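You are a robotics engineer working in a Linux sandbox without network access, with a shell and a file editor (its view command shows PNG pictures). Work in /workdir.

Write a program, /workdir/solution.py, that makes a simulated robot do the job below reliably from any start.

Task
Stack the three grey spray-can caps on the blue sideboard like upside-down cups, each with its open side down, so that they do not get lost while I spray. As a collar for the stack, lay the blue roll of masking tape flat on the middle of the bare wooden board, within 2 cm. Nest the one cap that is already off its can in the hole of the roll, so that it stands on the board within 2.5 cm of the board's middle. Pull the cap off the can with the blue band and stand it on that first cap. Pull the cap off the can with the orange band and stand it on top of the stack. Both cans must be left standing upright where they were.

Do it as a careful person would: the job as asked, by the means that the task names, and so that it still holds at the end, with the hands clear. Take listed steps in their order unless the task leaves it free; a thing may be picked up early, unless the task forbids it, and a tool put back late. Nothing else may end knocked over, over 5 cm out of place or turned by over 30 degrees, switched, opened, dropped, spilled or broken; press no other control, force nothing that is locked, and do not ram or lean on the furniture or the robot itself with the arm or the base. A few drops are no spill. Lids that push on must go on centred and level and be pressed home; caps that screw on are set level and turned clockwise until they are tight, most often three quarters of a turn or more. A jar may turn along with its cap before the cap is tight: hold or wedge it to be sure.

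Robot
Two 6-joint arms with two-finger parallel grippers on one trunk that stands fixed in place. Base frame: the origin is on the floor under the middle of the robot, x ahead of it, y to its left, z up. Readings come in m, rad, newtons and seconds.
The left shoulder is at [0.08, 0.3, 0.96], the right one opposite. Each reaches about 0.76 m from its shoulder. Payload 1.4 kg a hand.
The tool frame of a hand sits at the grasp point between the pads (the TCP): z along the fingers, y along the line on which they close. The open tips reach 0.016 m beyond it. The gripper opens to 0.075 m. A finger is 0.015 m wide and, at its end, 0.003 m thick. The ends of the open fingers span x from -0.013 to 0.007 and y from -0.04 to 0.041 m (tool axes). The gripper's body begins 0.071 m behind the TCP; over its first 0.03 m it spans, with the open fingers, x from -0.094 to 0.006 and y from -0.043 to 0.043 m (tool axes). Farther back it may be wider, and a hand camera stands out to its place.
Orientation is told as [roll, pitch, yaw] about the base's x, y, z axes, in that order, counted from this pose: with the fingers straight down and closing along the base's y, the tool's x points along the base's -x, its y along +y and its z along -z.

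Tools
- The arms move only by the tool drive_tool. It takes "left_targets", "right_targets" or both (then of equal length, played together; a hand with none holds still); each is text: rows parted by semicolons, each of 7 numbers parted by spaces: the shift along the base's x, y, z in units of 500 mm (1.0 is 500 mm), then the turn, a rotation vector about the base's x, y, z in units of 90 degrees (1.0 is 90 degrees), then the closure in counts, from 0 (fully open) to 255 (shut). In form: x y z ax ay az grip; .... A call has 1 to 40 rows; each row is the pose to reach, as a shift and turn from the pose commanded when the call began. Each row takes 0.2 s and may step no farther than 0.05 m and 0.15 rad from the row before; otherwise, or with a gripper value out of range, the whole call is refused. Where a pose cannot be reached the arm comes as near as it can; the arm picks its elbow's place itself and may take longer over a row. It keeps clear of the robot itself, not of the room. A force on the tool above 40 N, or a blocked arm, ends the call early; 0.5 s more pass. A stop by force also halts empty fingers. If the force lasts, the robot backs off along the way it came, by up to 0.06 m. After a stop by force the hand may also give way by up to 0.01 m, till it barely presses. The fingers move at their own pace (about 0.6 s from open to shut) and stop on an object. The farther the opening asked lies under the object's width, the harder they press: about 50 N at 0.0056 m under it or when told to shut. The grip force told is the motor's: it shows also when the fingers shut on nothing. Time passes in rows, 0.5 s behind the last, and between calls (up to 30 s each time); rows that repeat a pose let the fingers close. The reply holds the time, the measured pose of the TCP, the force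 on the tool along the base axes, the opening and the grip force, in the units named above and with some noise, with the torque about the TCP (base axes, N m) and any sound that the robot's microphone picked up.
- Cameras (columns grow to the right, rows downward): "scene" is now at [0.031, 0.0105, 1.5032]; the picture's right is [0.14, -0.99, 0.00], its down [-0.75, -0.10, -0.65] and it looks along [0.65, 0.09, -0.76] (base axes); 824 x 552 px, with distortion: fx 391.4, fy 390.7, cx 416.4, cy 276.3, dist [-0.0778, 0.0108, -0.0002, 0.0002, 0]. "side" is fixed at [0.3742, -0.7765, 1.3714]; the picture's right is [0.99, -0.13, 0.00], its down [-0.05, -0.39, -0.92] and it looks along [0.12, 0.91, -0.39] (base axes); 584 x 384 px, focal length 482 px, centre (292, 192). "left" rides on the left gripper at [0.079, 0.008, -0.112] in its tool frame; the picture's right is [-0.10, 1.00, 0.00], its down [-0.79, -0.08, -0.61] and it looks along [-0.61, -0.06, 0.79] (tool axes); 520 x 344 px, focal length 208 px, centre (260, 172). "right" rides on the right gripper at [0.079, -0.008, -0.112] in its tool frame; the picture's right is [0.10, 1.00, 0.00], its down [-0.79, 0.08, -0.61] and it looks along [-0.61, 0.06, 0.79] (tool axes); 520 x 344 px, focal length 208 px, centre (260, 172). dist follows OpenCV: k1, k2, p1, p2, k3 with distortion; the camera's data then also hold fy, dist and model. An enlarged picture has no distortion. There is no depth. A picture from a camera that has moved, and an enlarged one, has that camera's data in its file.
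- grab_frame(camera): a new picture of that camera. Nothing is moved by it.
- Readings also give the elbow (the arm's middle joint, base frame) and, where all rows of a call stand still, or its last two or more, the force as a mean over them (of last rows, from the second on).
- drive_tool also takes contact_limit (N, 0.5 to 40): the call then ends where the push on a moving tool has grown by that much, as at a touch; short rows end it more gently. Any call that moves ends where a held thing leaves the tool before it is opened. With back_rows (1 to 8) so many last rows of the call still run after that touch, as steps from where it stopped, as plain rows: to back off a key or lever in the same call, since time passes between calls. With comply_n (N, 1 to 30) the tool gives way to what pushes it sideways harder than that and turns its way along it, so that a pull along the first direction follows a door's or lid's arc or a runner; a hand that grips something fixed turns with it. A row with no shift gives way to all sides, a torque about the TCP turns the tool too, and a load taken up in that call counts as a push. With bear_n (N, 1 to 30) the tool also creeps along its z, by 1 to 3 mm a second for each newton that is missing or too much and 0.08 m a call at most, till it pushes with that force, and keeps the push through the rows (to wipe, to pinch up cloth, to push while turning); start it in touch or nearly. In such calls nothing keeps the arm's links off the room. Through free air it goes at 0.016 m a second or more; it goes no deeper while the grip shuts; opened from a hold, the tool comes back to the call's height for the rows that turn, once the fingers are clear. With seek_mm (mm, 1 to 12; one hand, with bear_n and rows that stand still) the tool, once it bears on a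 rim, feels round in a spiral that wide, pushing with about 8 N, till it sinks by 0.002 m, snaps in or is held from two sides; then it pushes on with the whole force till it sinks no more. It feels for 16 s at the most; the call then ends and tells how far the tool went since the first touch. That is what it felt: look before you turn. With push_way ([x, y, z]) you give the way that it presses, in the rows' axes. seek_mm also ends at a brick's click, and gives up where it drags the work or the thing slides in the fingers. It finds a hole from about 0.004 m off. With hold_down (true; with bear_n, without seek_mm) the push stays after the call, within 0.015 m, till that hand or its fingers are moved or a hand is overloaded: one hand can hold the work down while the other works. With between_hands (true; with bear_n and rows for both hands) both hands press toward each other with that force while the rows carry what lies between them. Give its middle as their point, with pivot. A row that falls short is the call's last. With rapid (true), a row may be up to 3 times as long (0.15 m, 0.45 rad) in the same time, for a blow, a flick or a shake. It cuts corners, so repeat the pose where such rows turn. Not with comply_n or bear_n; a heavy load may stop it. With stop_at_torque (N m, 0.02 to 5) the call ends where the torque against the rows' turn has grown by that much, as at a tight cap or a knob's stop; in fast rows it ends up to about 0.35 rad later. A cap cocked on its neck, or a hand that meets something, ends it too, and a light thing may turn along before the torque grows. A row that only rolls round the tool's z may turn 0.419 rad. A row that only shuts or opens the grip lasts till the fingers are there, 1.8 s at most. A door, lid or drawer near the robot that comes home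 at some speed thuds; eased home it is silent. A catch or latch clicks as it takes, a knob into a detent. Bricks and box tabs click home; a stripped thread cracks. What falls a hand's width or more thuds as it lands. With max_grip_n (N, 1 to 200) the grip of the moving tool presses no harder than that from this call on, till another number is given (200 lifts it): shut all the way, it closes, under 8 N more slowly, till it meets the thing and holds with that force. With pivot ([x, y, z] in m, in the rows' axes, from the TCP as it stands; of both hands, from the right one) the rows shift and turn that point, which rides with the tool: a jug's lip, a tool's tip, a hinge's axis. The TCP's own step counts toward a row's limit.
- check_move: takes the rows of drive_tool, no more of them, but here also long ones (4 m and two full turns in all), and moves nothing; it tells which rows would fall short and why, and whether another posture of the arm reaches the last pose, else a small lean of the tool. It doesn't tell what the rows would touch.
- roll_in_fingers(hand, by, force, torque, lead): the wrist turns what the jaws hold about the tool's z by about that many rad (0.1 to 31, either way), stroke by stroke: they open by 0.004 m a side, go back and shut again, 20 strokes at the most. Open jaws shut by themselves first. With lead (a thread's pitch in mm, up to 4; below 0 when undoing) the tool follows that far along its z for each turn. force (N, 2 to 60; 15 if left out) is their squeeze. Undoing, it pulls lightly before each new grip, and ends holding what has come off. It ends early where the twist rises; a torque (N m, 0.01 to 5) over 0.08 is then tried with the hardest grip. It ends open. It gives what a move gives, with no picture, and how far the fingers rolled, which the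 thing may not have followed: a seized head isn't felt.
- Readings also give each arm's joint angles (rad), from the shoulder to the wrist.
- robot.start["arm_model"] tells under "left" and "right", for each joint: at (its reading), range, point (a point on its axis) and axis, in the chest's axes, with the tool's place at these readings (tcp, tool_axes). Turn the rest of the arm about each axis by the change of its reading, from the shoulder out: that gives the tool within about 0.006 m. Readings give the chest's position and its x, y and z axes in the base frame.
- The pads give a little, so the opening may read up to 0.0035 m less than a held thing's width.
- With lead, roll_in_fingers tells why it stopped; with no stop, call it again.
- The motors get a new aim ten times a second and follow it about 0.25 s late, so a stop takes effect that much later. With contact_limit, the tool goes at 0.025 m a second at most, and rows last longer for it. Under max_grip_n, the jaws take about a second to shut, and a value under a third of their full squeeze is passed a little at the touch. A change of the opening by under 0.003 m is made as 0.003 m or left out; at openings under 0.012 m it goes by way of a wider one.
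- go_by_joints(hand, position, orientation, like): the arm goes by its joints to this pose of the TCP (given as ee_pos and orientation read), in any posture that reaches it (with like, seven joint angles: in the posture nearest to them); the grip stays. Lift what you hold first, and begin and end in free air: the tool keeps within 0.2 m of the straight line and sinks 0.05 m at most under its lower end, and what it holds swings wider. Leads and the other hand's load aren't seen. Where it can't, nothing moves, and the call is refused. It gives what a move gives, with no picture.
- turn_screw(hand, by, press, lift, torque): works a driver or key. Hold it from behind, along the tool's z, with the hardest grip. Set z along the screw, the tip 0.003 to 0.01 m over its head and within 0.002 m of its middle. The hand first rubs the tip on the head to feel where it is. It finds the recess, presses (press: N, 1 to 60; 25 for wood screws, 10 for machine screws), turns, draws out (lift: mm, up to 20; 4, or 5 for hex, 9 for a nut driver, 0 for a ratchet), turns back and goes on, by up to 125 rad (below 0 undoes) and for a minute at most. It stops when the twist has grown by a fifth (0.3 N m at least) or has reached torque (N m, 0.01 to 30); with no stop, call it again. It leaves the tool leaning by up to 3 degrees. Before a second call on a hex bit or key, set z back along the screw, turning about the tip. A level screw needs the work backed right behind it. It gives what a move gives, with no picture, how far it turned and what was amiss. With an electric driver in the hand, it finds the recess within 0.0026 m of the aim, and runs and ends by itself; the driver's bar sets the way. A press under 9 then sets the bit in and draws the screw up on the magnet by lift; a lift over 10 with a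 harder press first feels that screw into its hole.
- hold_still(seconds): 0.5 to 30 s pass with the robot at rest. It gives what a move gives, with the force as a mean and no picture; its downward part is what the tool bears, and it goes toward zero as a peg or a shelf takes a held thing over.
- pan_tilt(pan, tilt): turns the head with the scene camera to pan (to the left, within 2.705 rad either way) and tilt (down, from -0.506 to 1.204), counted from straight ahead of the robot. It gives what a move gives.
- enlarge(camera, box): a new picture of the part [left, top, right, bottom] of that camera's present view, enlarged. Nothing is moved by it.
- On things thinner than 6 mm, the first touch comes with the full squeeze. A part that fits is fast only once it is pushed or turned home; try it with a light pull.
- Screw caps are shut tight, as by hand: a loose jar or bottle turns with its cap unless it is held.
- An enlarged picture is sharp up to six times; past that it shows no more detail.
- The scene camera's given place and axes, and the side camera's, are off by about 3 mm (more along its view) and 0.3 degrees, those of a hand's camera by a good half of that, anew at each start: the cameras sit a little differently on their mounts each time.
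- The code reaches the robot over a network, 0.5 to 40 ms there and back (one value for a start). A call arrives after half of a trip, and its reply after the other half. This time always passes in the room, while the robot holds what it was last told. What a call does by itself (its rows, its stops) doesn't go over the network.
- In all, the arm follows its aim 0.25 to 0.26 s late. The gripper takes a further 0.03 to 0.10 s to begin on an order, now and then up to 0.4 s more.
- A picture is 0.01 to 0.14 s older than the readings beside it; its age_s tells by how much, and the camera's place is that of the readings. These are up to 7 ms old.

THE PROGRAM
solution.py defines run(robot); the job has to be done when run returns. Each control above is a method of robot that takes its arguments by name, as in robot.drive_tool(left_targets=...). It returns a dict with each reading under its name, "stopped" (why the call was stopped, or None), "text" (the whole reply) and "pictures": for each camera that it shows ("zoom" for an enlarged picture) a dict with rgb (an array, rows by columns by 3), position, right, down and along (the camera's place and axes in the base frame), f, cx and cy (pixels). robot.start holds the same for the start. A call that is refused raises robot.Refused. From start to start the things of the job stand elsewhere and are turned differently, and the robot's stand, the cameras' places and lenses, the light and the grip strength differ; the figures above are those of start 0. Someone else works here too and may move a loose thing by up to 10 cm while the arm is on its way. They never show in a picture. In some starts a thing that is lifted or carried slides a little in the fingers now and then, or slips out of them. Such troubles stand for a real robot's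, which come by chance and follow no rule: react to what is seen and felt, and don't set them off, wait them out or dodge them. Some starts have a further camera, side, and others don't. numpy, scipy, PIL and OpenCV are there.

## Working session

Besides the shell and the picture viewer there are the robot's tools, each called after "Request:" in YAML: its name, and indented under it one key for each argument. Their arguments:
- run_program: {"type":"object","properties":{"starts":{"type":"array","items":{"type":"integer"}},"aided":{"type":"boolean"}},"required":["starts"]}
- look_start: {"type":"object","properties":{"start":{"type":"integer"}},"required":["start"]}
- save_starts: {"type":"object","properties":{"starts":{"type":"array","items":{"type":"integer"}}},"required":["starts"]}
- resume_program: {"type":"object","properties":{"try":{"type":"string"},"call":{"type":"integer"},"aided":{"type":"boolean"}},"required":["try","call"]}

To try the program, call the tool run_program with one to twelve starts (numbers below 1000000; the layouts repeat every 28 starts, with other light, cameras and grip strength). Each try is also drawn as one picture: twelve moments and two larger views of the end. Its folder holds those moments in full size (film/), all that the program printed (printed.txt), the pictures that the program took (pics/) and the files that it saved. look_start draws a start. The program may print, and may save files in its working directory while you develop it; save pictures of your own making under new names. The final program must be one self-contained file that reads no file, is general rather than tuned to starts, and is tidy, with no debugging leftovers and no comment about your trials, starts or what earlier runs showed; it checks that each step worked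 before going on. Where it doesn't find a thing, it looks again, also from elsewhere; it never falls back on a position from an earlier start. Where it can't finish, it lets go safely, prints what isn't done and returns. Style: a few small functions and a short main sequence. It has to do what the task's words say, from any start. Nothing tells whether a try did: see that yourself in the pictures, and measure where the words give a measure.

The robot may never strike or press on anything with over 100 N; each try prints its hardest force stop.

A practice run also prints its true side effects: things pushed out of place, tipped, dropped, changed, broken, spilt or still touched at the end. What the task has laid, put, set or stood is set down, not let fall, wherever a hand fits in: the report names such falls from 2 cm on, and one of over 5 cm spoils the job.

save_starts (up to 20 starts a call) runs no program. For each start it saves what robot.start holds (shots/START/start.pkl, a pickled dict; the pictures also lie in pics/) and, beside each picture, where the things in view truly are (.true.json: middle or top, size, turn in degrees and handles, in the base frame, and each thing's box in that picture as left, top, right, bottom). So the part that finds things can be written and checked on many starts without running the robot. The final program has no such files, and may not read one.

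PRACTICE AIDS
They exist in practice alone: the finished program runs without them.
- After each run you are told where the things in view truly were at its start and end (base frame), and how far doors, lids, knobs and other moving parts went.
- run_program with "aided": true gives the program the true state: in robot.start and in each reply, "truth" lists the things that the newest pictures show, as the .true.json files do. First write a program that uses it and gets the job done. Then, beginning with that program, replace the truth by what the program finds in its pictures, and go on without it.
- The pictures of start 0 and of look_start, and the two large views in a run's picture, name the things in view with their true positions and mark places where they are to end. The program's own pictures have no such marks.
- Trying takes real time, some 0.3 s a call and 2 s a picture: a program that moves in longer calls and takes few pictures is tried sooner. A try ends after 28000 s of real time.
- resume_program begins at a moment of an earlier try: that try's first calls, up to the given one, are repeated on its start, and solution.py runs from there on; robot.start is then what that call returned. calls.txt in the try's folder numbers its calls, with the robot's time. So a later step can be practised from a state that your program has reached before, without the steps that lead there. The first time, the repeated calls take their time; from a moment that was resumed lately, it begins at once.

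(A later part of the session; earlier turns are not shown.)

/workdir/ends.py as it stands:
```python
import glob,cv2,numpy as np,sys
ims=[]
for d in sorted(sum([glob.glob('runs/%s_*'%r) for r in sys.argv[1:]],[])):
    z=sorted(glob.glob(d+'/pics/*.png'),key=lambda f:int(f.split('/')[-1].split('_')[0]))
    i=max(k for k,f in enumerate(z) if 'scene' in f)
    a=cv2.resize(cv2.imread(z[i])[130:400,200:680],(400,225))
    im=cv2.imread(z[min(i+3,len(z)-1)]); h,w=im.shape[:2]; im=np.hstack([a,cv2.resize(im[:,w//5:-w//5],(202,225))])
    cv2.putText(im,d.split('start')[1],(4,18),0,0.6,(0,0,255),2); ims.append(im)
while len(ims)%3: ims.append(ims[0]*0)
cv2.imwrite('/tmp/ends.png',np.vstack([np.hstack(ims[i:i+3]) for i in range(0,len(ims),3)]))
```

Request:
run_program:
  starts: [700,702,705,708,710,713,716,719,720,721,722,723]

```text
start 700: the program ran to its end; ended at 625 s after 504 calls; force stops 0; side effects: none; picture: runs/069_start700/film.png
truly, at the start (base frame, m): masking tape middle [0.41, 0.242, 0.812], turned -73.0 degrees; bare sample board middle [0.649, -0.065, 0.809], turned -98.0 degrees; lid middle [0.44, -0.03, 0.826], turned 90.0 degrees; spray can middle [0.568, 0.252, 0.889], turned -36.0 degrees; lid middle [0.568, 0.252, 0.973], turned -36.0 degrees; spray can middle [0.551, -0.222, 0.889], turned 77.0 degrees; lid middle [0.551, -0.222, 0.973], turned 77.0 degrees; dial middle [0.45, 0.45, 0.848], turned to 0.0 degrees (shut 0.0, open 355.0); kitchen timer middle [0.45, 0.45, 0.817], turned 90.0 degrees; hand vacuum power button middle [0.506, -0.442, 0.952], slid to -0.0 (shut 0.0, open 0.002); kitchen scale middle [0.64, 0.4, 0.809], turned 90.0 degrees; hand vacuum middle [0.52, -0.521, 0.876], turned 100.0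 degrees; top sideboard drawer middle [0.474, -0.15, 0.63], slid to 0.0 (shut 0.0, open 0.308)
truly, at the end (base frame, m): masking tape middle [0.653, -0.064, 0.83], turned -104.0 degrees; bare sample board middle [0.649, -0.065, 0.809], turned -98.0 degrees; lid middle [0.651, -0.064, 0.844], turned 78.0 degrees; spray can middle [0.563, 0.261, 0.889], turned -45.0 degrees; lid middle [0.65, -0.066, 0.895], turned 132.0 degrees; spray can middle [0.547, -0.22, 0.889], turned 80.0 degrees; lid middle [0.654, -0.065, 0.947], turned -132.0 degrees; hand vacuum power button middle [0.506, -0.442, 0.952], slid to -0.0 (shut 0.0, open 0.002); dial middle [0.45, 0.45, 0.848], turned to 0.0 degrees (shut 0.0, open 355.0); kitchen timer middle [0.45, 0.45, 0.817], turned 90.0 degrees; hand vacuum middle [0.52, -0.521, 0.876], turned 100.0 degrees; kitchen scale middle [0.64, 0.4, 0.809], turned 90.0 degrees
truly, parts that move: dial turns from 0 (shut) to 355 (open) degrees: 0 at the start, 0 to 0 on the way, 0 at the end; hand vacuum power button slides from 0 (shut) to 2 (open) mm: -0 at the start, -0 to -0 on the way, -0 at the end; top sideboard drawer slides from 0 (shut) to 308 (open) mm: 0 at the start, 0 to 0 on the way, 0 at the end; kitchen scale tare button slides from 0 (shut) to 2 (open) mm: -0 at the start, -0 to -0 on the way, -0 at the end; left sideboard door turns from 0 (shut) to 108 (open) degrees: 0 at the start, 0 to 0 on the way, 0 at the end
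Setback: the right hand has lost what it held.
The caps are stacked in the roll and both cans are in their places.

start 702: the program ran to its end; ended at 579 s after 466 calls; force stops 0; side effects: none; picture: runs/069_start702/film.png
truly, at the start (base frame, m): masking tape middle [0.393, 0.141, 0.812], turned -116.0 degrees; bare sample board middle [0.625, -0.028, 0.809], turned -175.0 degrees; lid middle [0.456, -0.03, 0.826], turned 90.0 degrees; spray can middle [0.542, 0.22, 0.889], turned 155.0 degrees; lid middle [0.542, 0.22, 0.973], turned 155.0 degrees; spray can middle [0.402, -0.178, 0.889], turned 166.0 degrees; lid middle [0.402, -0.178, 0.973], turned 166.0 degrees; dial middle [0.466, 0.45, 0.848], turned to 0.0 degrees (shut 0.0, open 355.0); kitchen timer middle [0.466, 0.45, 0.817], turned 90.0 degrees; hand vacuum power button middle [0.506, -0.442, 0.952], slid to -0.0 (shut 0.0, open 0.002); hand vacuum middle [0.52, -0.521, 0.876], turned 100.0 degrees; kitchen scale middle [0.656, 0.4, 0.809], turned 90.0 degrees; top sideboard drawer middle [0.474, -0.15, 0.63], slid to 0.0 (shut 0.0, open 0.308); kitchen scale tare button middle [0.742, 0.455, 0.819], slid to -0.0 (shut 0.0, open 0.002)
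truly, at the end (base frame, m): masking tape middle [0.627, -0.028, 0.83], turned -121.0 degrees; bare sample board middle [0.625, -0.028, 0.809], turned -175.0 degrees; lid middle [0.629, -0.028, 0.844], turned 98.0 degrees; spray can middle [0.544, 0.219, 0.889], turned 155.0 degrees; lid middle [0.63, -0.029, 0.895], turned -19.0 degrees; spray can middle [0.405, -0.172, 0.889], turned 171.0 degrees; lid middle [0.632, -0.029, 0.947], turned -20.0 degrees; hand vacuum power button middle [0.506, -0.442, 0.952], slid to -0.0 (shut 0.0, open 0.002); dial middle [0.466, 0.45, 0.848], turned to 0.0 degrees (shut 0.0, open 355.0); kitchen timer middle [0.466, 0.45, 0.817], turned 90.0 degrees; hand vacuum middle [0.52, -0.521, 0.876], turned 100.0 degrees; kitchen scale middle [0.656, 0.4, 0.809], turned 90.0 degrees
truly, parts that move: dial turns from 0 (shut) to 355 (open) degrees: 0 at the start, 0 to 0 on the way, 0 at the end; hand vacuum power button slides from 0 (shut) to 2 (open) mm: -0 at the start, -0 to -0 on the way, -0 at the end; top sideboard drawer slides from 0 (shut) to 308 (open) mm: 0 at the start, 0 to 0 on the way, 0 at the end; kitchen scale tare button slides from 0 (shut) to 2 (open) mm: -0 at the start, -0 to -0 on the way, -0 at the end; left sideboard door turns from 0 (shut) to 108 (open) degrees: 0 at the start, 0 to 0 on the way, 0 at the end
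Setback: the can has slid in the fingers.
The caps are stacked in the roll and both cans are in their places.

start 705: the program ran to its end; ended at 695 s after 548 calls; force stops 0; side effects: none; picture: runs/069_start705/film.png
truly, at the start (base frame, m): masking tape middle [0.445, 0.148, 0.812], turned 115.0 degrees; bare sample board middle [0.731, -0.073, 0.809], turned 101.0 degrees; lid middle [0.503, -0.03, 0.826], turned 90.0 degrees; spray can middle [0.472, 0.29, 0.889], turned 139.0 degrees; lid middle [0.472, 0.29, 0.973], turned 139.0 degrees; spray can middle [0.527, -0.163, 0.889], turned -160.0 degrees; lid middle [0.527, -0.163, 0.973], turned -160.0 degrees; hand vacuum middle [0.57, -0.521, 0.876], turned 100.0 degrees; top sideboard drawer middle [0.524, -0.15, 0.63], slid to 0.0 (shut 0.0, open 0.308); kitchen scale middle [0.703, 0.4, 0.809], turned 90.0 degrees
truly, at the end (base frame, m): masking tape middle [0.722, -0.073, 0.83], turned 60.0 degrees; bare sample board middle [0.731, -0.073, 0.809], turned 101.0 degrees; lid middle [0.722, -0.075, 0.844], turned 77.0 degrees; spray can middle [0.473, 0.29, 0.889], turned 139.0 degrees; lid middle [0.722, -0.073, 0.895], turned 30.0 degrees; spray can middle [0.524, -0.165, 0.889], turned -161.0 degrees; lid middle [0.724, -0.072, 0.947], turned -31.0 degrees; hand vacuum power button middle [0.556, -0.442, 0.952], slid to -0.0 (shut 0.0, open 0.002); dial middle [0.513, 0.45, 0.848], turned to 0.0 degrees (shut 0.0, open 355.0); kitchen timer middle [0.513, 0.45, 0.817], turned 90.0 degrees; hand vacuum middle [0.57, -0.521, 0.876], turned 100.0 degrees
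truly, parts that move: top sideboard drawer slides from 0 (shut) to 308 (open) mm: 0 at the start, 0 to 0 on the way, 0 at the end; dial turns from 0 (shut) to 355 (open) degrees: 0 at the start, 0 to 0 on the way, 0 at the end; hand vacuum power button slides from 0 (shut) to 2 (open) mm: -0 at the start, -0 to -0 on the way, -0 at the end; left sideboard door turns from 0 (shut) to 108 (open) degrees: 0 at the start, 0 to 0 on the way, 0 at the end; kitchen scale tare button slides from 0 (shut) to 2 (open) mm: -0 at the start, -0 to -0 on the way, -0 at the end
The caps are stacked in the roll and both cans are in their places.

start 708: the program ran to its end; ended at 578 s after 459 calls; force stops 0; side effects: none; picture: runs/069_start708/film.png
truly, at the start (base frame, m): masking tape middle [0.446, 0.061, 0.812], turned 180.0 degrees; bare sample board middle [0.683, 0.104, 0.809], turned 57.0 degrees; lid middle [0.46, -0.097, 0.826], turned 90.0 degrees; spray can middle [0.411, 0.205, 0.889], turned 178.0 degrees; lid middle [0.411, 0.205, 0.973], turned 178.0 degrees; spray can middle [0.483, -0.228, 0.889], turned 30.0 degrees; lid middle [0.483, -0.228, 0.973], turned 30.0 degrees; dial middle [0.47, 0.383, 0.848], turned to 0.0 degrees (shut 0.0, open 355.0); kitchen timer middle [0.47, 0.383, 0.817], turned 90.0 degrees; kitchen scale middle [0.66, 0.333, 0.809], turned 90.0 degrees; hand vacuum middle [0.57, -0.521, 0.876], turned 100.0 degrees; top sideboard drawer middle [0.524, -0.15, 0.63], slid to 0.0 (shut 0.0, open 0.308)
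truly, at the end (base frame, m): masking tape middle [0.677, 0.105, 0.83], turned -174.0 degrees; bare sample board middle [0.683, 0.104, 0.809], turned 57.0 degrees; lid middle [0.676, 0.105, 0.844], turned 107.0 degrees; spray can middle [0.41, 0.203, 0.889], turned 179.0 degrees; lid middle [0.674, 0.105, 0.895], turned 57.0 degrees; spray can middle [0.484, -0.225, 0.889], turned 30.0 degrees; lid middle [0.675, 0.103, 0.947], turned -168.0 degrees; hand vacuum power button middle [0.556, -0.442, 0.952], slid to -0.0 (shut 0.0, open 0.002); dial middle [0.47, 0.383, 0.848], turned to 0.0 degrees (shut 0.0, open 355.0); kitchen timer middle [0.47, 0.383, 0.817], turned 90.0 degrees; hand vacuum middle [0.57, -0.521, 0.876], turned 100.0 degrees
truly, parts that move: dial turns from 0 (shut) to 355 (open) degrees: 0 at the start, 0 to 0 on the way, 0 at the end; top sideboard drawer slides from 0 (shut) to 308 (open) mm: 0 at the start, 0 to 0 on the way, 0 at the end; hand vacuum power button slides from 0 (shut) to 2 (open) mm: -0 at the start, -0 to -0 on the way, -0 at the end; kitchen scale tare button slides from 0 (shut) to 2 (open) mm: -0 at the start, -0 to -0 on the way, -0 at the end
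The caps are stacked in the roll and both cans are in their places.

start 710: the program ran to its end; ended at 698 s after 507 calls; force stops 0; side effects: none; picture: runs/069_start710/film.png
truly, at the start (base frame, m): masking tape middle [0.475, 0.014, 0.812], turned -90.0 degrees; bare sample board middle [0.699, -0.035, 0.809], turned 73.0 degrees; lid middle [0.46, -0.093, 0.826], turned 90.0 degrees; spray can middle [0.417, 0.182, 0.889], turned 137.0 degrees; lid middle [0.417, 0.182, 0.973], turned 137.0 degrees; spray can middle [0.412, -0.185, 0.889], turned 65.0 degrees; lid middle [0.412, -0.185, 0.973], turned 65.0 degrees; dial middle [0.47, 0.387, 0.848], turned to 0.0 degrees (shut 0.0, open 355.0); kitchen timer middle [0.47, 0.387, 0.817], turned 90.0 degrees; kitchen scale middle [0.66, 0.337, 0.809], turned 90.0 degrees; top sideboard drawer middle [0.524, -0.25, 0.63], slid to 0.0 (shut 0.0, open 0.308); hand vacuum middle [0.57, -0.621, 0.876], turned 100.0 degrees; kitchen scale tare button middle [0.746, 0.392, 0.819], slid to -0.0 (shut 0.0, open 0.002)
truly, at the end (base frame, m): masking tape middle [0.689, -0.037, 0.83], turned -80.0 degrees; bare sample board middle [0.699, -0.035, 0.809], turned 72.0 degrees; lid middle [0.69, -0.038, 0.844], turned 85.0 degrees; spray can middle [0.416, 0.179, 0.889], turned 137.0 degrees; lid middle [0.691, -0.038, 0.895], turned -36.0 degrees; spray can middle [0.414, -0.182, 0.889], turned 66.0 degrees; lid middle [0.688, -0.038, 0.947], turned 149.0 degrees; dial middle [0.47, 0.387, 0.848], turned to 0.0 degrees (shut 0.0, open 355.0); hand vacuum power button middle [0.556, -0.542, 0.952], slid to -0.0 (shut 0.0, open 0.002); kitchen timer middle [0.47, 0.387, 0.817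], turned 90.0 degrees; hand vacuum middle [0.57, -0.621, 0.876], turned 100.0 degrees
truly, parts that move: dial turns from 0 (shut) to 355 (open) degrees: 0 at the start, 0 to 0 on the way, 0 at the end; top sideboard drawer slides from 0 (shut) to 308 (open) mm: 0 at the start, 0 to 0 on the way, 0 at the end; kitchen scale tare button slides from 0 (shut) to 2 (open) mm: -0 at the start, -0 to -0 on the way, -0 at the end; hand vacuum power button slides from 0 (shut) to 2 (open) mm: -0 at the start, -0 to -0 on the way, -0 at the end; left sideboard door turns from 0 (shut) to 108 (open) degrees: 0 at the start, 0 to 0 on the way, 0 at the end
The caps are stacked in the roll and both cans are in their places.

start 713: the program ran to its end; ended at 619 s after 493 calls; force stops 0; side effects: none; picture: runs/069_start713/film.png
truly, at the start (base frame, m): masking tape middle [0.463, 0.042, 0.812], turned 106.0 degrees; bare sample board middle [0.699, -0.045, 0.809], turned -71.0 degrees; lid middle [0.46, -0.076, 0.826], turned 90.0 degrees; spray can middle [0.494, 0.275, 0.889], turned 101.0 degrees; lid middle [0.494, 0.275, 0.973], turned 101.0 degrees; spray can middle [0.517, -0.191, 0.889], turned -38.0 degrees; lid middle [0.517, -0.191, 0.973], turned -38.0 degrees; kitchen timer middle [0.47, 0.404, 0.817], turned 90.0 degrees; hand vacuum power button middle [0.556, -0.442, 0.952], slid to -0.0 (shut 0.0, open 0.002); hand vacuum middle [0.57, -0.521, 0.876], turned 100.0 degrees; top sideboard drawer middle [0.524, -0.15, 0.63], slid to 0.0 (shut 0.0, open 0.308); kitchen scale middle [0.66, 0.354, 0.809], turned 90.0 degrees
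truly, at the end (base frame, m): masking tape middle [0.69, -0.046, 0.83], turned 104.0 degrees; bare sample board middle [0.699, -0.045, 0.809], turned -71.0 degrees; lid middle [0.687, -0.051, 0.844], turned 70.0 degrees; spray can middle [0.495, 0.268, 0.889], turned 99.0 degrees; lid middle [0.686, -0.049, 0.895], turned -69.0 degrees; spray can middle [0.519, -0.189, 0.889], turned -28.0 degrees; lid middle [0.687, -0.05, 0.947], turned 122.0 degrees; hand vacuum power button middle [0.556, -0.442, 0.952], slid to -0.0 (shut 0.0, open 0.002); dial middle [0.47, 0.404, 0.848], turned to 0.0 degrees (shut 0.0, open 355.0); kitchen timer middle [0.47, 0.404, 0.817], turned 90.0 degrees; hand vacuum middle [0.57, -0.521, 0.876], turned 100.0 degrees
truly, parts that move: hand vacuum power button slides from 0 (shut) to 2 (open) mm: -0 at the start, -0 to -0 on the way, -0 at the end; top sideboard drawer slides from 0 (shut) to 308 (open) mm: 0 at the start, 0 to 0 on the way, 0 at the end; dial turns from 0 (shut) to 355 (open) degrees: 0 at the start, 0 to 0 on the way, 0 at the end; kitchen scale tare button slides from 0 (shut) to 2 (open) mm: -0 at the start, -0 to -0 on the way, -0 at the end
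Setback: the can has slid in the fingers.
The caps are stacked in the roll and both cans are in their places.

start 716: the program ran to its end; ended at 565 s after 428 calls; force stops 0; side effects: none; picture: runs/069_start716/film.png
truly, at the start (base frame, m): masking tape middle [0.371, 0.1, 0.812], turned 90.0 degrees; bare sample board middle [0.639, -0.023, 0.809], turned -85.0 degrees; lid middle [0.361, -0.03, 0.826], turned 90.0 degrees; spray can middle [0.389, 0.296, 0.889], turned 156.0 degrees; lid middle [0.389, 0.296, 0.973], turned 156.0 degrees; spray can middle [0.387, -0.172, 0.889], turned -43.0 degrees; lid middle [0.387, -0.172, 0.973], turned -43.0 degrees; dial middle [0.371, 0.45, 0.848], turned to 0.0 degrees (shut 0.0, open 355.0); kitchen timer middle [0.371, 0.45, 0.817], turned 90.0 degrees; kitchen scale middle [0.561, 0.4, 0.809], turned 90.0 degrees; hand vacuum middle [0.52, -0.521, 0.876], turned 100.0 degrees; kitchen scale tare button middle [0.647, 0.455, 0.819], slid to -0.0 (shut 0.0, open 0.002); top sideboard drawer middle [0.474, -0.15, 0.63], slid to 0.0 (shut 0.0, open 0.308)
truly, at the end (base frame, m): masking tape middle [0.64, -0.023, 0.83], turned 71.0 degrees; bare sample board middle [0.639, -0.023, 0.809], turned -85.0 degrees; lid middle [0.64, -0.023, 0.844], turned 109.0 degrees; spray can middle [0.392, 0.294, 0.889], turned 157.0 degrees; lid middle [0.641, -0.024, 0.895], turned -36.0 degrees; spray can middle [0.387, -0.176, 0.889], turned -87.0 degrees; lid middle [0.643, -0.024, 0.947], turned 5.0 degrees; dial middle [0.371, 0.45, 0.848], turned to 0.0 degrees (shut 0.0, open 355.0); hand vacuum power button middle [0.506, -0.442, 0.952], slid to -0.0 (shut 0.0, open 0.002); kitchen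 timer middle [0.371, 0.45, 0.817], turned 90.0 degrees; hand vacuum middle [0.52, -0.521, 0.876], turned 100.0 degrees; kitchen scale middle [0.561, 0.4, 0.809], turned 90.0 degrees; kitchen scale tare button middle [0.647, 0.455, 0.819], slid to -0.0 (shut 0.0, open 0.002)
truly, parts that move: dial turns from 0 (shut) to 355 (open) degrees: 0 at the start, 0 to 0 on the way, 0 at the end; kitchen scale tare button slides from 0 (shut) to 2 (open) mm: -0 at the start, -0 to -0 on the way, -0 at the end; top sideboard drawer slides from 0 (shut) to 308 (open) mm: 0 at the start, 0 to 0 on the way, 0 at the end; hand vacuum power button slides from 0 (shut) to 2 (open) mm: -0 at the start, -0 to -0 on the way, -0 at the end; left sideboard door turns from 0 (shut) to 108 (open) degrees: 0 at the start, 0 to 0 on the way, 0 at the end
Setback: the left arm did not get there.
The caps are stacked in the roll and both cans are in their places.

start 719: the program ran to its end; ended at 513 s after 402 calls; force stops 0; side effects: none; picture: runs/069_start719/film.png
truly, at the start (base frame, m): masking tape middle [0.449, 0.122, 0.812], turned 170.0 degrees; bare sample board middle [0.675, 0.045, 0.809], turned -3.0 degrees; lid middle [0.46, -0.024, 0.826], turned 90.0 degrees; spray can middle [0.625, 0.198, 0.889], turned 167.0 degrees; lid middle [0.625, 0.198, 0.973], turned 167.0 degrees; spray can middle [0.41, -0.174, 0.889], turned 162.0 degrees; lid middle [0.41, -0.174, 0.973], turned 162.0 degrees; hand vacuum power button middle [0.556, -0.342, 0.952], slid to -0.0 (shut 0.0, open 0.002); dial middle [0.47, 0.456, 0.848], turned to 0.0 degrees (shut 0.0, open 355.0); kitchen timer middle [0.47, 0.456, 0.817], turned 90.0 degrees; hand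 vacuum middle [0.57, -0.421, 0.876], turned 100.0 degrees; kitchen scale middle [0.66, 0.406, 0.809], turned 90.0 degrees; top sideboard drawer middle [0.524, -0.05, 0.63], slid to 0.0 (shut 0.0, open 0.308); kitchen scale tare button middle [0.746, 0.461, 0.819], slid to -0.0 (shut 0.0, open 0.002)
truly, at the end (base frame, m): masking tape middle [0.667, 0.045, 0.83], turned 155.0 degrees; bare sample board middle [0.675, 0.045, 0.809], turned -3.0 degrees; lid middle [0.667, 0.046, 0.844], turned 106.0 degrees; spray can middle [0.623, 0.199, 0.889], turned 167.0 degrees; lid middle [0.667, 0.048, 0.895], turned 42.0 degrees; spray can middle [0.411, -0.174, 0.889], turned 162.0 degrees; lid middle [0.668, 0.048, 0.947], turned -96.0 degrees; hand vacuum power button middle [0.556, -0.342, 0.952], slid to -0.0 (shut 0.0, open 0.002); dial middle [0.47, 0.456, 0.848], turned to 0.0 degrees (shut 0.0, open 355.0); kitchen timer middle [0.47, 0.456, 0.817], turned 90.0 degrees; hand vacuum middle [0.57, -0.421, 0.876], turned 100.0 degrees
truly, parts that move: hand vacuum power button slides from 0 (shut) to 2 (open) mm: -0 at the start, -0 to -0 on the way, -0 at the end; dial turns from 0 (shut) to 355 (open) degrees: 0 at the start, 0 to 0 on the way, 0 at the end; top sideboard drawer slides from 0 (shut) to 308 (open) mm: 0 at the start, 0 to 0 on the way, 0 at the end; kitchen scale tare button slides from 0 (shut) to 2 (open) mm: -0 at the start, -0 to -0 on the way, -0 at the end
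The caps are stacked in the roll and both cans are in their places.

start 720: the program ran to its end; ended at 509 s after 403 calls; force stops 0; side effects: none; picture: runs/069_start720/film.png
truly, at the start (base frame, m): masking tape middle [0.404, 0.008, 0.812], turned -21.0 degrees; bare sample board middle [0.634, -0.009, 0.809], turned 40.0 degrees; lid middle [0.41, -0.123, 0.826], turned 90.0 degrees; spray can middle [0.368, 0.242, 0.889], turned -86.0 degrees; lid middle [0.368, 0.242, 0.973], turned -86.0 degrees; spray can middle [0.527, -0.204, 0.889], turned -12.0 degrees; lid middle [0.527, -0.204, 0.973], turned -12.0 degrees; dial middle [0.42, 0.357, 0.848], turned to 0.0 degrees (shut 0.0, open 355.0); kitchen timer middle [0.42, 0.357, 0.817], turned 90.0 degrees; kitchen scale middle [0.61, 0.307, 0.809], turned 90.0 degrees; hand vacuum power button middle [0.506, -0.442, 0.952], slid to -0.0 (shut 0.0, open 0.002); hand vacuum middle [0.52, -0.521, 0.876], turned 100.0 degrees; top sideboard drawer middle [0.474, -0.15, 0.63], slid to 0.0 (shut 0.0, open 0.308)
truly, at the end (base frame, m): masking tape middle [0.635, -0.008, 0.83], turned -22.0 degrees; bare sample board middle [0.634, -0.009, 0.809], turned 40.0 degrees; lid middle [0.637, -0.008, 0.844], turned 113.0 degrees; spray can middle [0.37, 0.242, 0.889], turned -87.0 degrees; lid middle [0.638, -0.007, 0.895], turned 5.0 degrees; spray can middle [0.526, -0.2, 0.889], turned -12.0 degrees; lid middle [0.638, -0.008, 0.947], turned 159.0 degrees; hand vacuum power button middle [0.506, -0.442, 0.952], slid to -0.0 (shut 0.0, open 0.002); dial middle [0.42, 0.357, 0.848], turned to 0.0 degrees (shut 0.0, open 355.0); kitchen timer middle [0.42, 0.357, 0.817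], turned 90.0 degrees; hand vacuum middle [0.52, -0.521, 0.876], turned 100.0 degrees; kitchen scale middle [0.61, 0.307, 0.809], turned 90.0 degrees
truly, parts that move: dial turns from 0 (shut) to 355 (open) degrees: 0 at the start, 0 to 0 on the way, 0 at the end; hand vacuum power button slides from 0 (shut) to 2 (open) mm: -0 at the start, -0 to -0 on the way, -0 at the end; top sideboard drawer slides from 0 (shut) to 308 (open) mm: 0 at the start, 0 to 0 on the way, 0 at the end; kitchen scale tare button slides from 0 (shut) to 2 (open) mm: -0 at the start, -0 to -0 on the way, -0 at the end
The caps are stacked in the roll and both cans are in their places.

start 721: the program ran to its end; ended at 505 s after 385 calls; force stops 0; side effects: none; picture: runs/069_start721/film.png
truly, at the start (base frame, m): masking tape middle [0.411, 0.204, 0.812], turned -15.0 degrees; bare sample board middle [0.648, 0.063, 0.809], turned -108.0 degrees; lid middle [0.41, 0.01, 0.826], turned 90.0 degrees; spray can middle [0.543, 0.246, 0.889], turned 112.0 degrees; lid middle [0.543, 0.246, 0.973], turned 112.0 degrees; spray can middle [0.429, -0.082, 0.889], turned -104.0 degrees; lid middle [0.429, -0.082, 0.973], turned -104.0 degrees; dial middle [0.42, 0.49, 0.848], turned to 0.0 degrees (shut 0.0, open 355.0); kitchen timer middle [0.42, 0.49, 0.817], turned 90.0 degrees; hand vacuum power button middle [0.506, -0.442, 0.952], slid to -0.0 (shut 0.0, open 0.002); kitchen scale middle [0.61, 0.44, 0.809], turned 90.0 degrees; hand vacuum middle [0.52, -0.521, 0.876], turned 100.0 degrees; top sideboard drawer middle [0.474, -0.15, 0.63], slid to 0.0 (shut 0.0, open 0.308)
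truly, at the end (base frame, m): masking tape middle [0.652, 0.065, 0.83], turned -29.0 degrees; bare sample board middle [0.648, 0.063, 0.809], turned -108.0 degrees; lid middle [0.651, 0.067, 0.844], turned 108.0 degrees; spray can middle [0.54, 0.247, 0.889], turned 111.0 degrees; lid middle [0.65, 0.064, 0.895], turned -12.0 degrees; spray can middle [0.431, -0.081, 0.889], turned -104.0 degrees; lid middle [0.652, 0.065, 0.947], turned -11.0 degrees; hand vacuum power button middle [0.506, -0.442, 0.952], slid to -0.0 (shut 0.0, open 0.002); dial middle [0.42, 0.49, 0.848], turned to 0.0 degrees (shut 0.0, open 355.0); kitchen timer middle [0.42, 0.49, 0.817], turned 90.0 degrees; hand vacuum middle [0.52, -0.521, 0.876], turned 100.0 degrees; kitchen scale middle [0.61, 0.44, 0.809], turned 90.0 degrees
truly, parts that move: dial turns from 0 (shut) to 355 (open) degrees: 0 at the start, 0 to 0 on the way, 0 at the end; hand vacuum power button slides from 0 (shut) to 2 (open) mm: -0 at the start, -0 to -0 on the way, -0 at the end; top sideboard drawer slides from 0 (shut) to 308 (open) mm: 0 at the start, 0 to 0 on the way, 0 at the end; kitchen scale tare button slides from 0 (shut) to 2 (open) mm: -0 at the start, -0 to -0 on the way, -0 at the end; left sideboard door turns from 0 (shut) to 108 (open) degrees: 0 at the start, 0 to 0 on the way, 0 at the end
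The caps are stacked in the roll and both cans are in their places.

start 722: the program ran to its end; ended at 496 s after 432 calls; force stops 0; side effects: none; picture: runs/069_start722/film.png
truly, at the start (base frame, m): masking tape middle [0.429, -0.029, 0.812], turned 173.0 degrees; bare sample board middle [0.627, -0.102, 0.809], turned 112.0 degrees; lid middle [0.41, -0.15, 0.826], turned 90.0 degrees; spray can middle [0.431, 0.089, 0.889], turned 95.0 degrees; lid middle [0.431, 0.089, 0.973], turned 95.0 degrees; spray can middle [0.425, -0.238, 0.889], turned 4.0 degrees; lid middle [0.425, -0.238, 0.973], turned 4.0 degrees; dial middle [0.42, 0.33, 0.848], turned to 0.0 degrees (shut 0.0, open 355.0); kitchen timer middle [0.42, 0.33, 0.817], turned 90.0 degrees; hand vacuum middle [0.52, -0.521, 0.876], turned 100.0 degrees; kitchen scale middle [0.61, 0.28, 0.809], turned 90.0 degrees; kitchen scale tare button middle [0.696, 0.335, 0.819], slid to -0.0 (shut 0.0, open 0.002); top sideboard drawer middle [0.474, -0.15, 0.63], slid to 0.0 (shut 0.0, open 0.308)
truly, at the end (base frame, m): masking tape middle [0.629, -0.103, 0.83], turned 145.0 degrees; bare sample board middle [0.627, -0.102, 0.809], turned 112.0 degrees; lid middle [0.627, -0.104, 0.844], turned 138.0 degrees; spray can middle [0.432, 0.089, 0.889], turned 94.0 degrees; lid middle [0.629, -0.104, 0.895], turned -11.0 degrees; spray can middle [0.423, -0.239, 0.889], turned 4.0 degrees; lid middle [0.632, -0.104, 0.947], turned 94.0 degrees; hand vacuum power button middle [0.506, -0.442, 0.952], slid to -0.0 (shut 0.0, open 0.002); dial middle [0.42, 0.33, 0.848], turned to 0.0 degrees (shut 0.0, open 355.0); hand vacuum middle [0.52, -0.521, 0.876], turned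 100.0 degrees; kitchen timer middle [0.42, 0.33, 0.817], turned 90.0 degrees; kitchen scale middle [0.61, 0.28, 0.809], turned 90.0 degrees
truly, parts that move: dial turns from 0 (shut) to 355 (open) degrees: 0 at the start, 0 to 0 on the way, 0 at the end; kitchen scale tare button slides from 0 (shut) to 2 (open) mm: -0 at the start, -0 to -0 on the way, -0 at the end; top sideboard drawer slides from 0 (shut) to 308 (open) mm: 0 at the start, 0 to 0 on the way, 0 at the end; hand vacuum power button slides from 0 (shut) to 2 (open) mm: -0 at the start, -0 to -0 on the way, -0 at the end
The caps are stacked in the roll and both cans are in their places.

start 723: the program ran to its end; ended at 513 s after 401 calls; force stops 0; side effects: none; picture: runs/069_start723/film.png
truly, at the start (base frame, m): masking tape middle [0.421, 0.1, 0.812], turned 90.0 degrees; bare sample board middle [0.663, 0.027, 0.809], turned -9.0 degrees; lid middle [0.411, -0.03, 0.826], turned 90.0 degrees; spray can middle [0.541, 0.211, 0.889], turned 23.0 degrees; lid middle [0.541, 0.211, 0.973], turned 23.0 degrees; spray can middle [0.529, -0.199, 0.889], turned 41.0 degrees; lid middle [0.529, -0.199, 0.973], turned 41.0 degrees; dial middle [0.421, 0.45, 0.848], turned to 0.0 degrees (shut 0.0, open 355.0); kitchen timer middle [0.421, 0.45, 0.817], turned 90.0 degrees; hand vacuum power button middle [0.556, -0.442, 0.952], slid to -0.0 (shut 0.0, open 0.002); kitchen scale middle [0.611, 0.4, 0.809], turned 90.0 degrees; hand vacuum middle [0.57, -0.521, 0.876], turned 100.0 degrees; top sideboard drawer middle [0.524, -0.15, 0.63], slid to 0.0 (shut 0.0, open 0.308)
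truly, at the end (base frame, m): masking tape middle [0.664, 0.026, 0.83], turned 112.0 degrees; bare sample board middle [0.663, 0.027, 0.809], turned -9.0 degrees; lid middle [0.663, 0.028, 0.844], turned 108.0 degrees; spray can middle [0.54, 0.212, 0.889], turned 24.0 degrees; lid middle [0.663, 0.028, 0.895], turned -77.0 degrees; spray can middle [0.529, -0.199, 0.889], turned 42.0 degrees; lid middle [0.664, 0.028, 0.947], turned 159.0 degrees; dial middle [0.421, 0.45, 0.848], turned to 0.0 degrees (shut 0.0, open 355.0); kitchen timer middle [0.421, 0.45, 0.817], turned 90.0 degrees; hand vacuum power button middle [0.556, -0.442, 0.952], slid to -0.0 (shut 0.0, open 0.002); hand vacuum middle [0.57, -0.521, 0.876], turned 100.0 degrees; kitchen scale middle [0.611, 0.4, 0.809], turned 90.0 degrees
truly, parts that move: dial turns from 0 (shut) to 355 (open) degrees: 0 at the start, 0 to 0 on the way, 0 at the end; hand vacuum power button slides from 0 (shut) to 2 (open) mm: -0 at the start, -0 to -0 on the way, -0 at the end; top sideboard drawer slides from 0 (shut) to 308 (open) mm: 0 at the start, 0 to 0 on the way, 0 at the end; kitchen scale tare button slides from 0 (shut) to 2 (open) mm: -0 at the start, -0 to -0 on the way, -0 at the end; left sideboard door turns from 0 (shut) to 108 (open) degrees: 0 at the start, 0 to 0 on the way, 0 at the end
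The caps are stacked in the roll and both cans are in their places.
```

```bash
cd /workdir && cmp solution.py runs/069_start700/solution.py && cp solution.py good_069.py && python3 ends.py 069 && echo ok
```

```text
ok
```

View /tmp/ends.png

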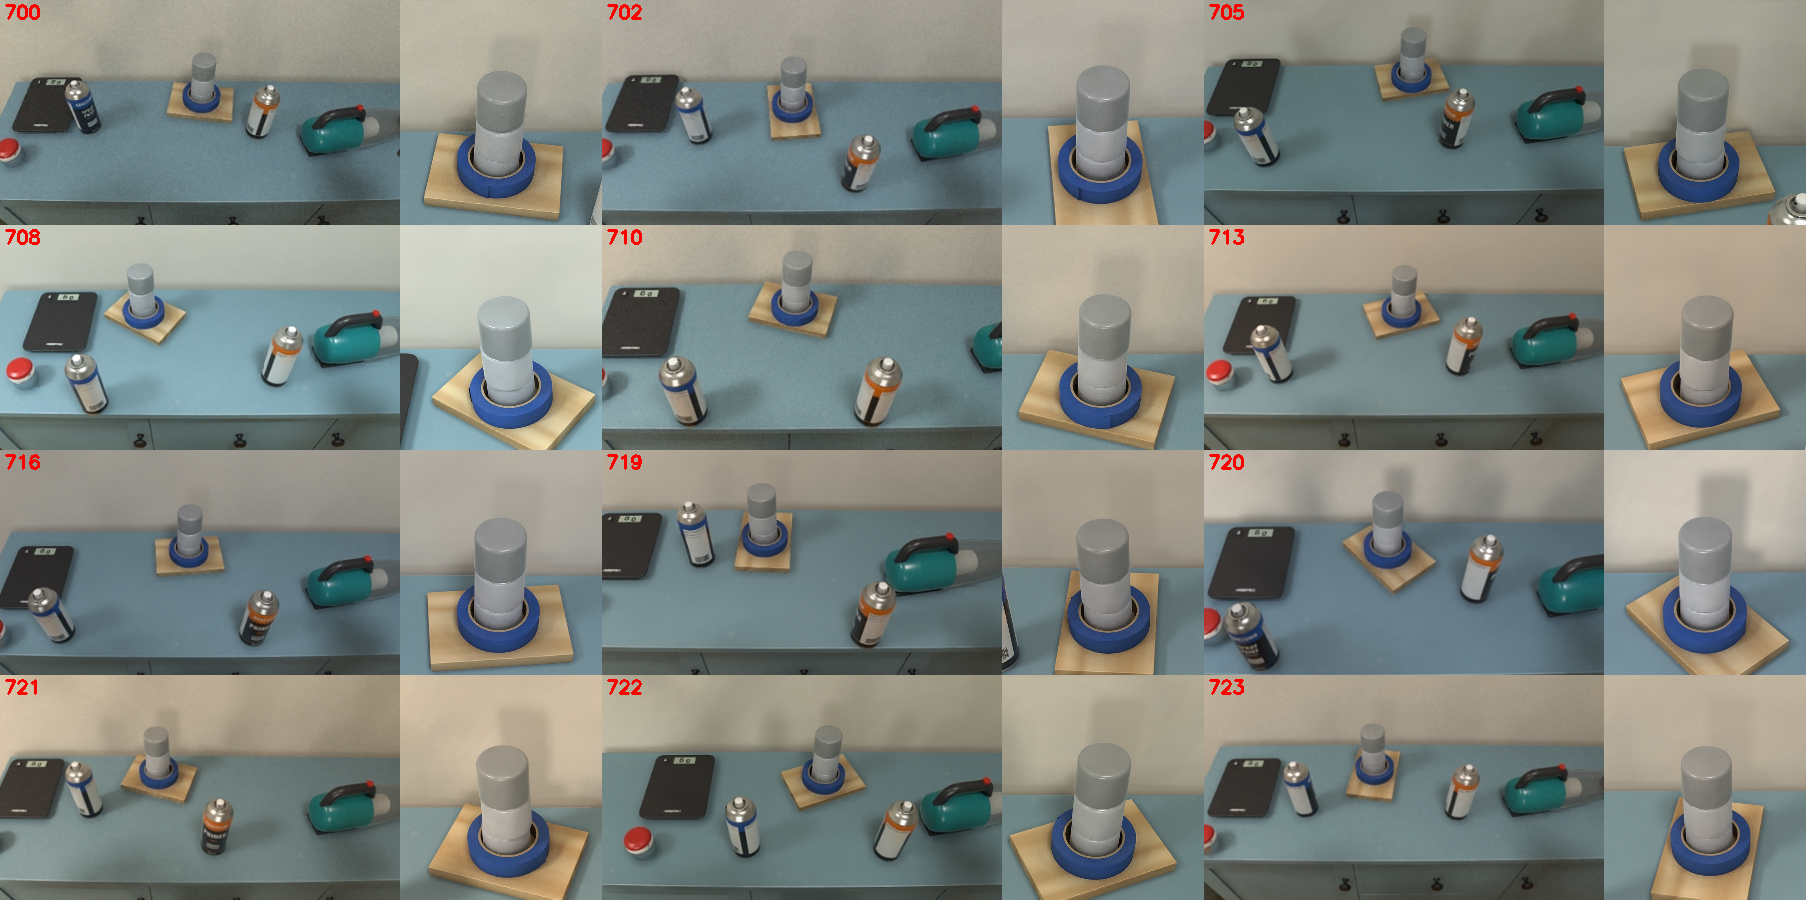

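View /workdir/runs/069_start716/film.png

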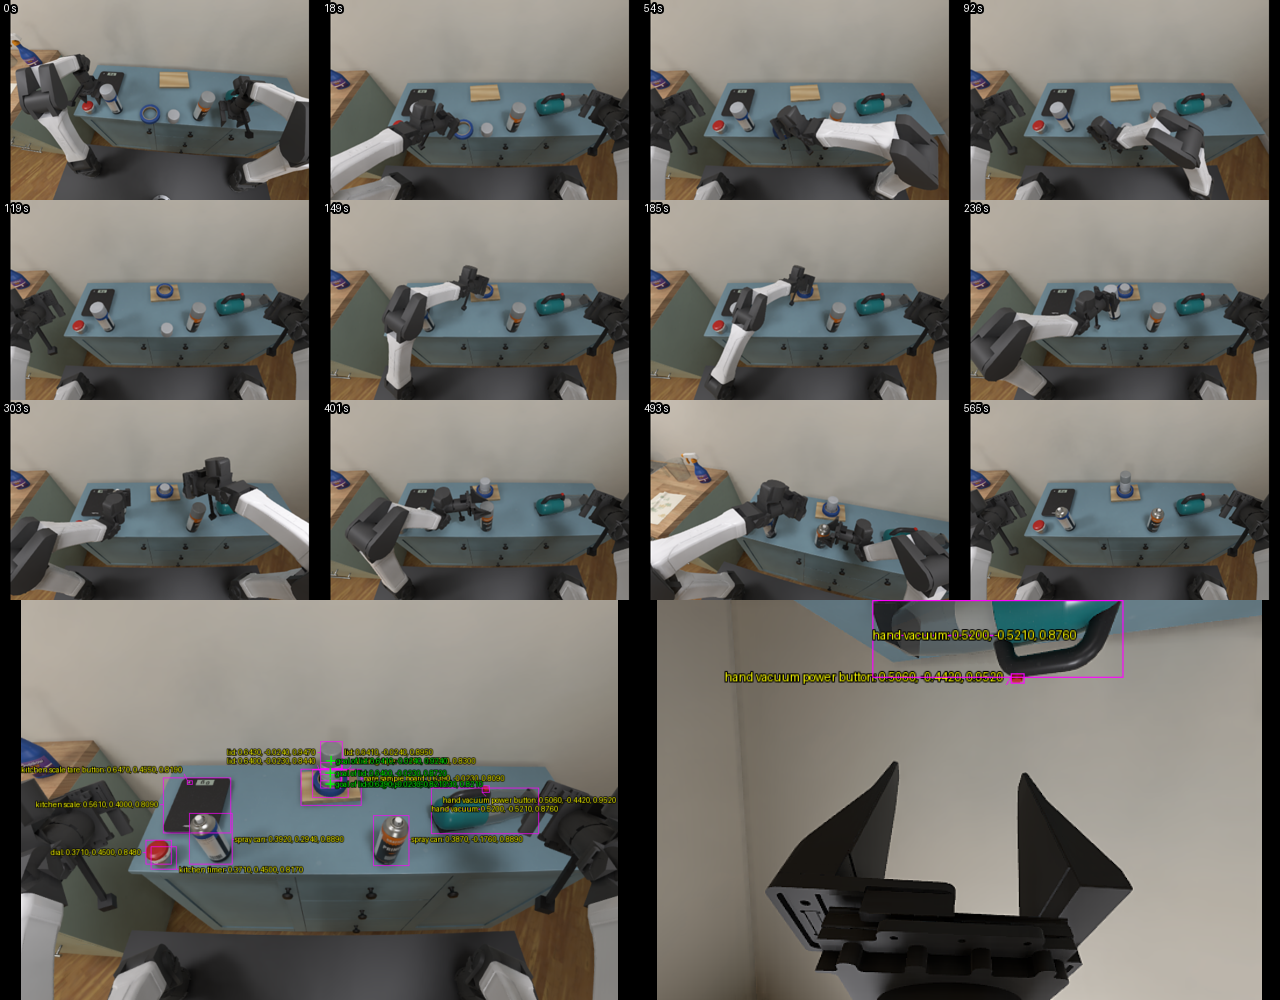

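```bash
cd /workdir && cmp solution.py good_069.py && echo same && wc -l solution.py parts/*.py && ls runs | tail -30
```

```text
same
  1558 solution.py
    99 parts/a_geo.py
   240 parts/b_vision.py
   281 parts/c_survey.py
   294 parts/d_arm.py
   127 parts/e_plan.py
   514 parts/f_job.py
  3113 total
067_start627
067_start628
067_start630
067_start631
067_start633
067_start634
068_start12
068_start14
068_start148
068_start15
068_start154
068_start16
068_start21
068_start229
068_start586
068_start617
068_start628
068_start8
069_start700
069_start702
069_start705
069_start708
069_start710
069_start713
069_start716
069_start719
069_start720
069_start721
069_start722
069_start723
```

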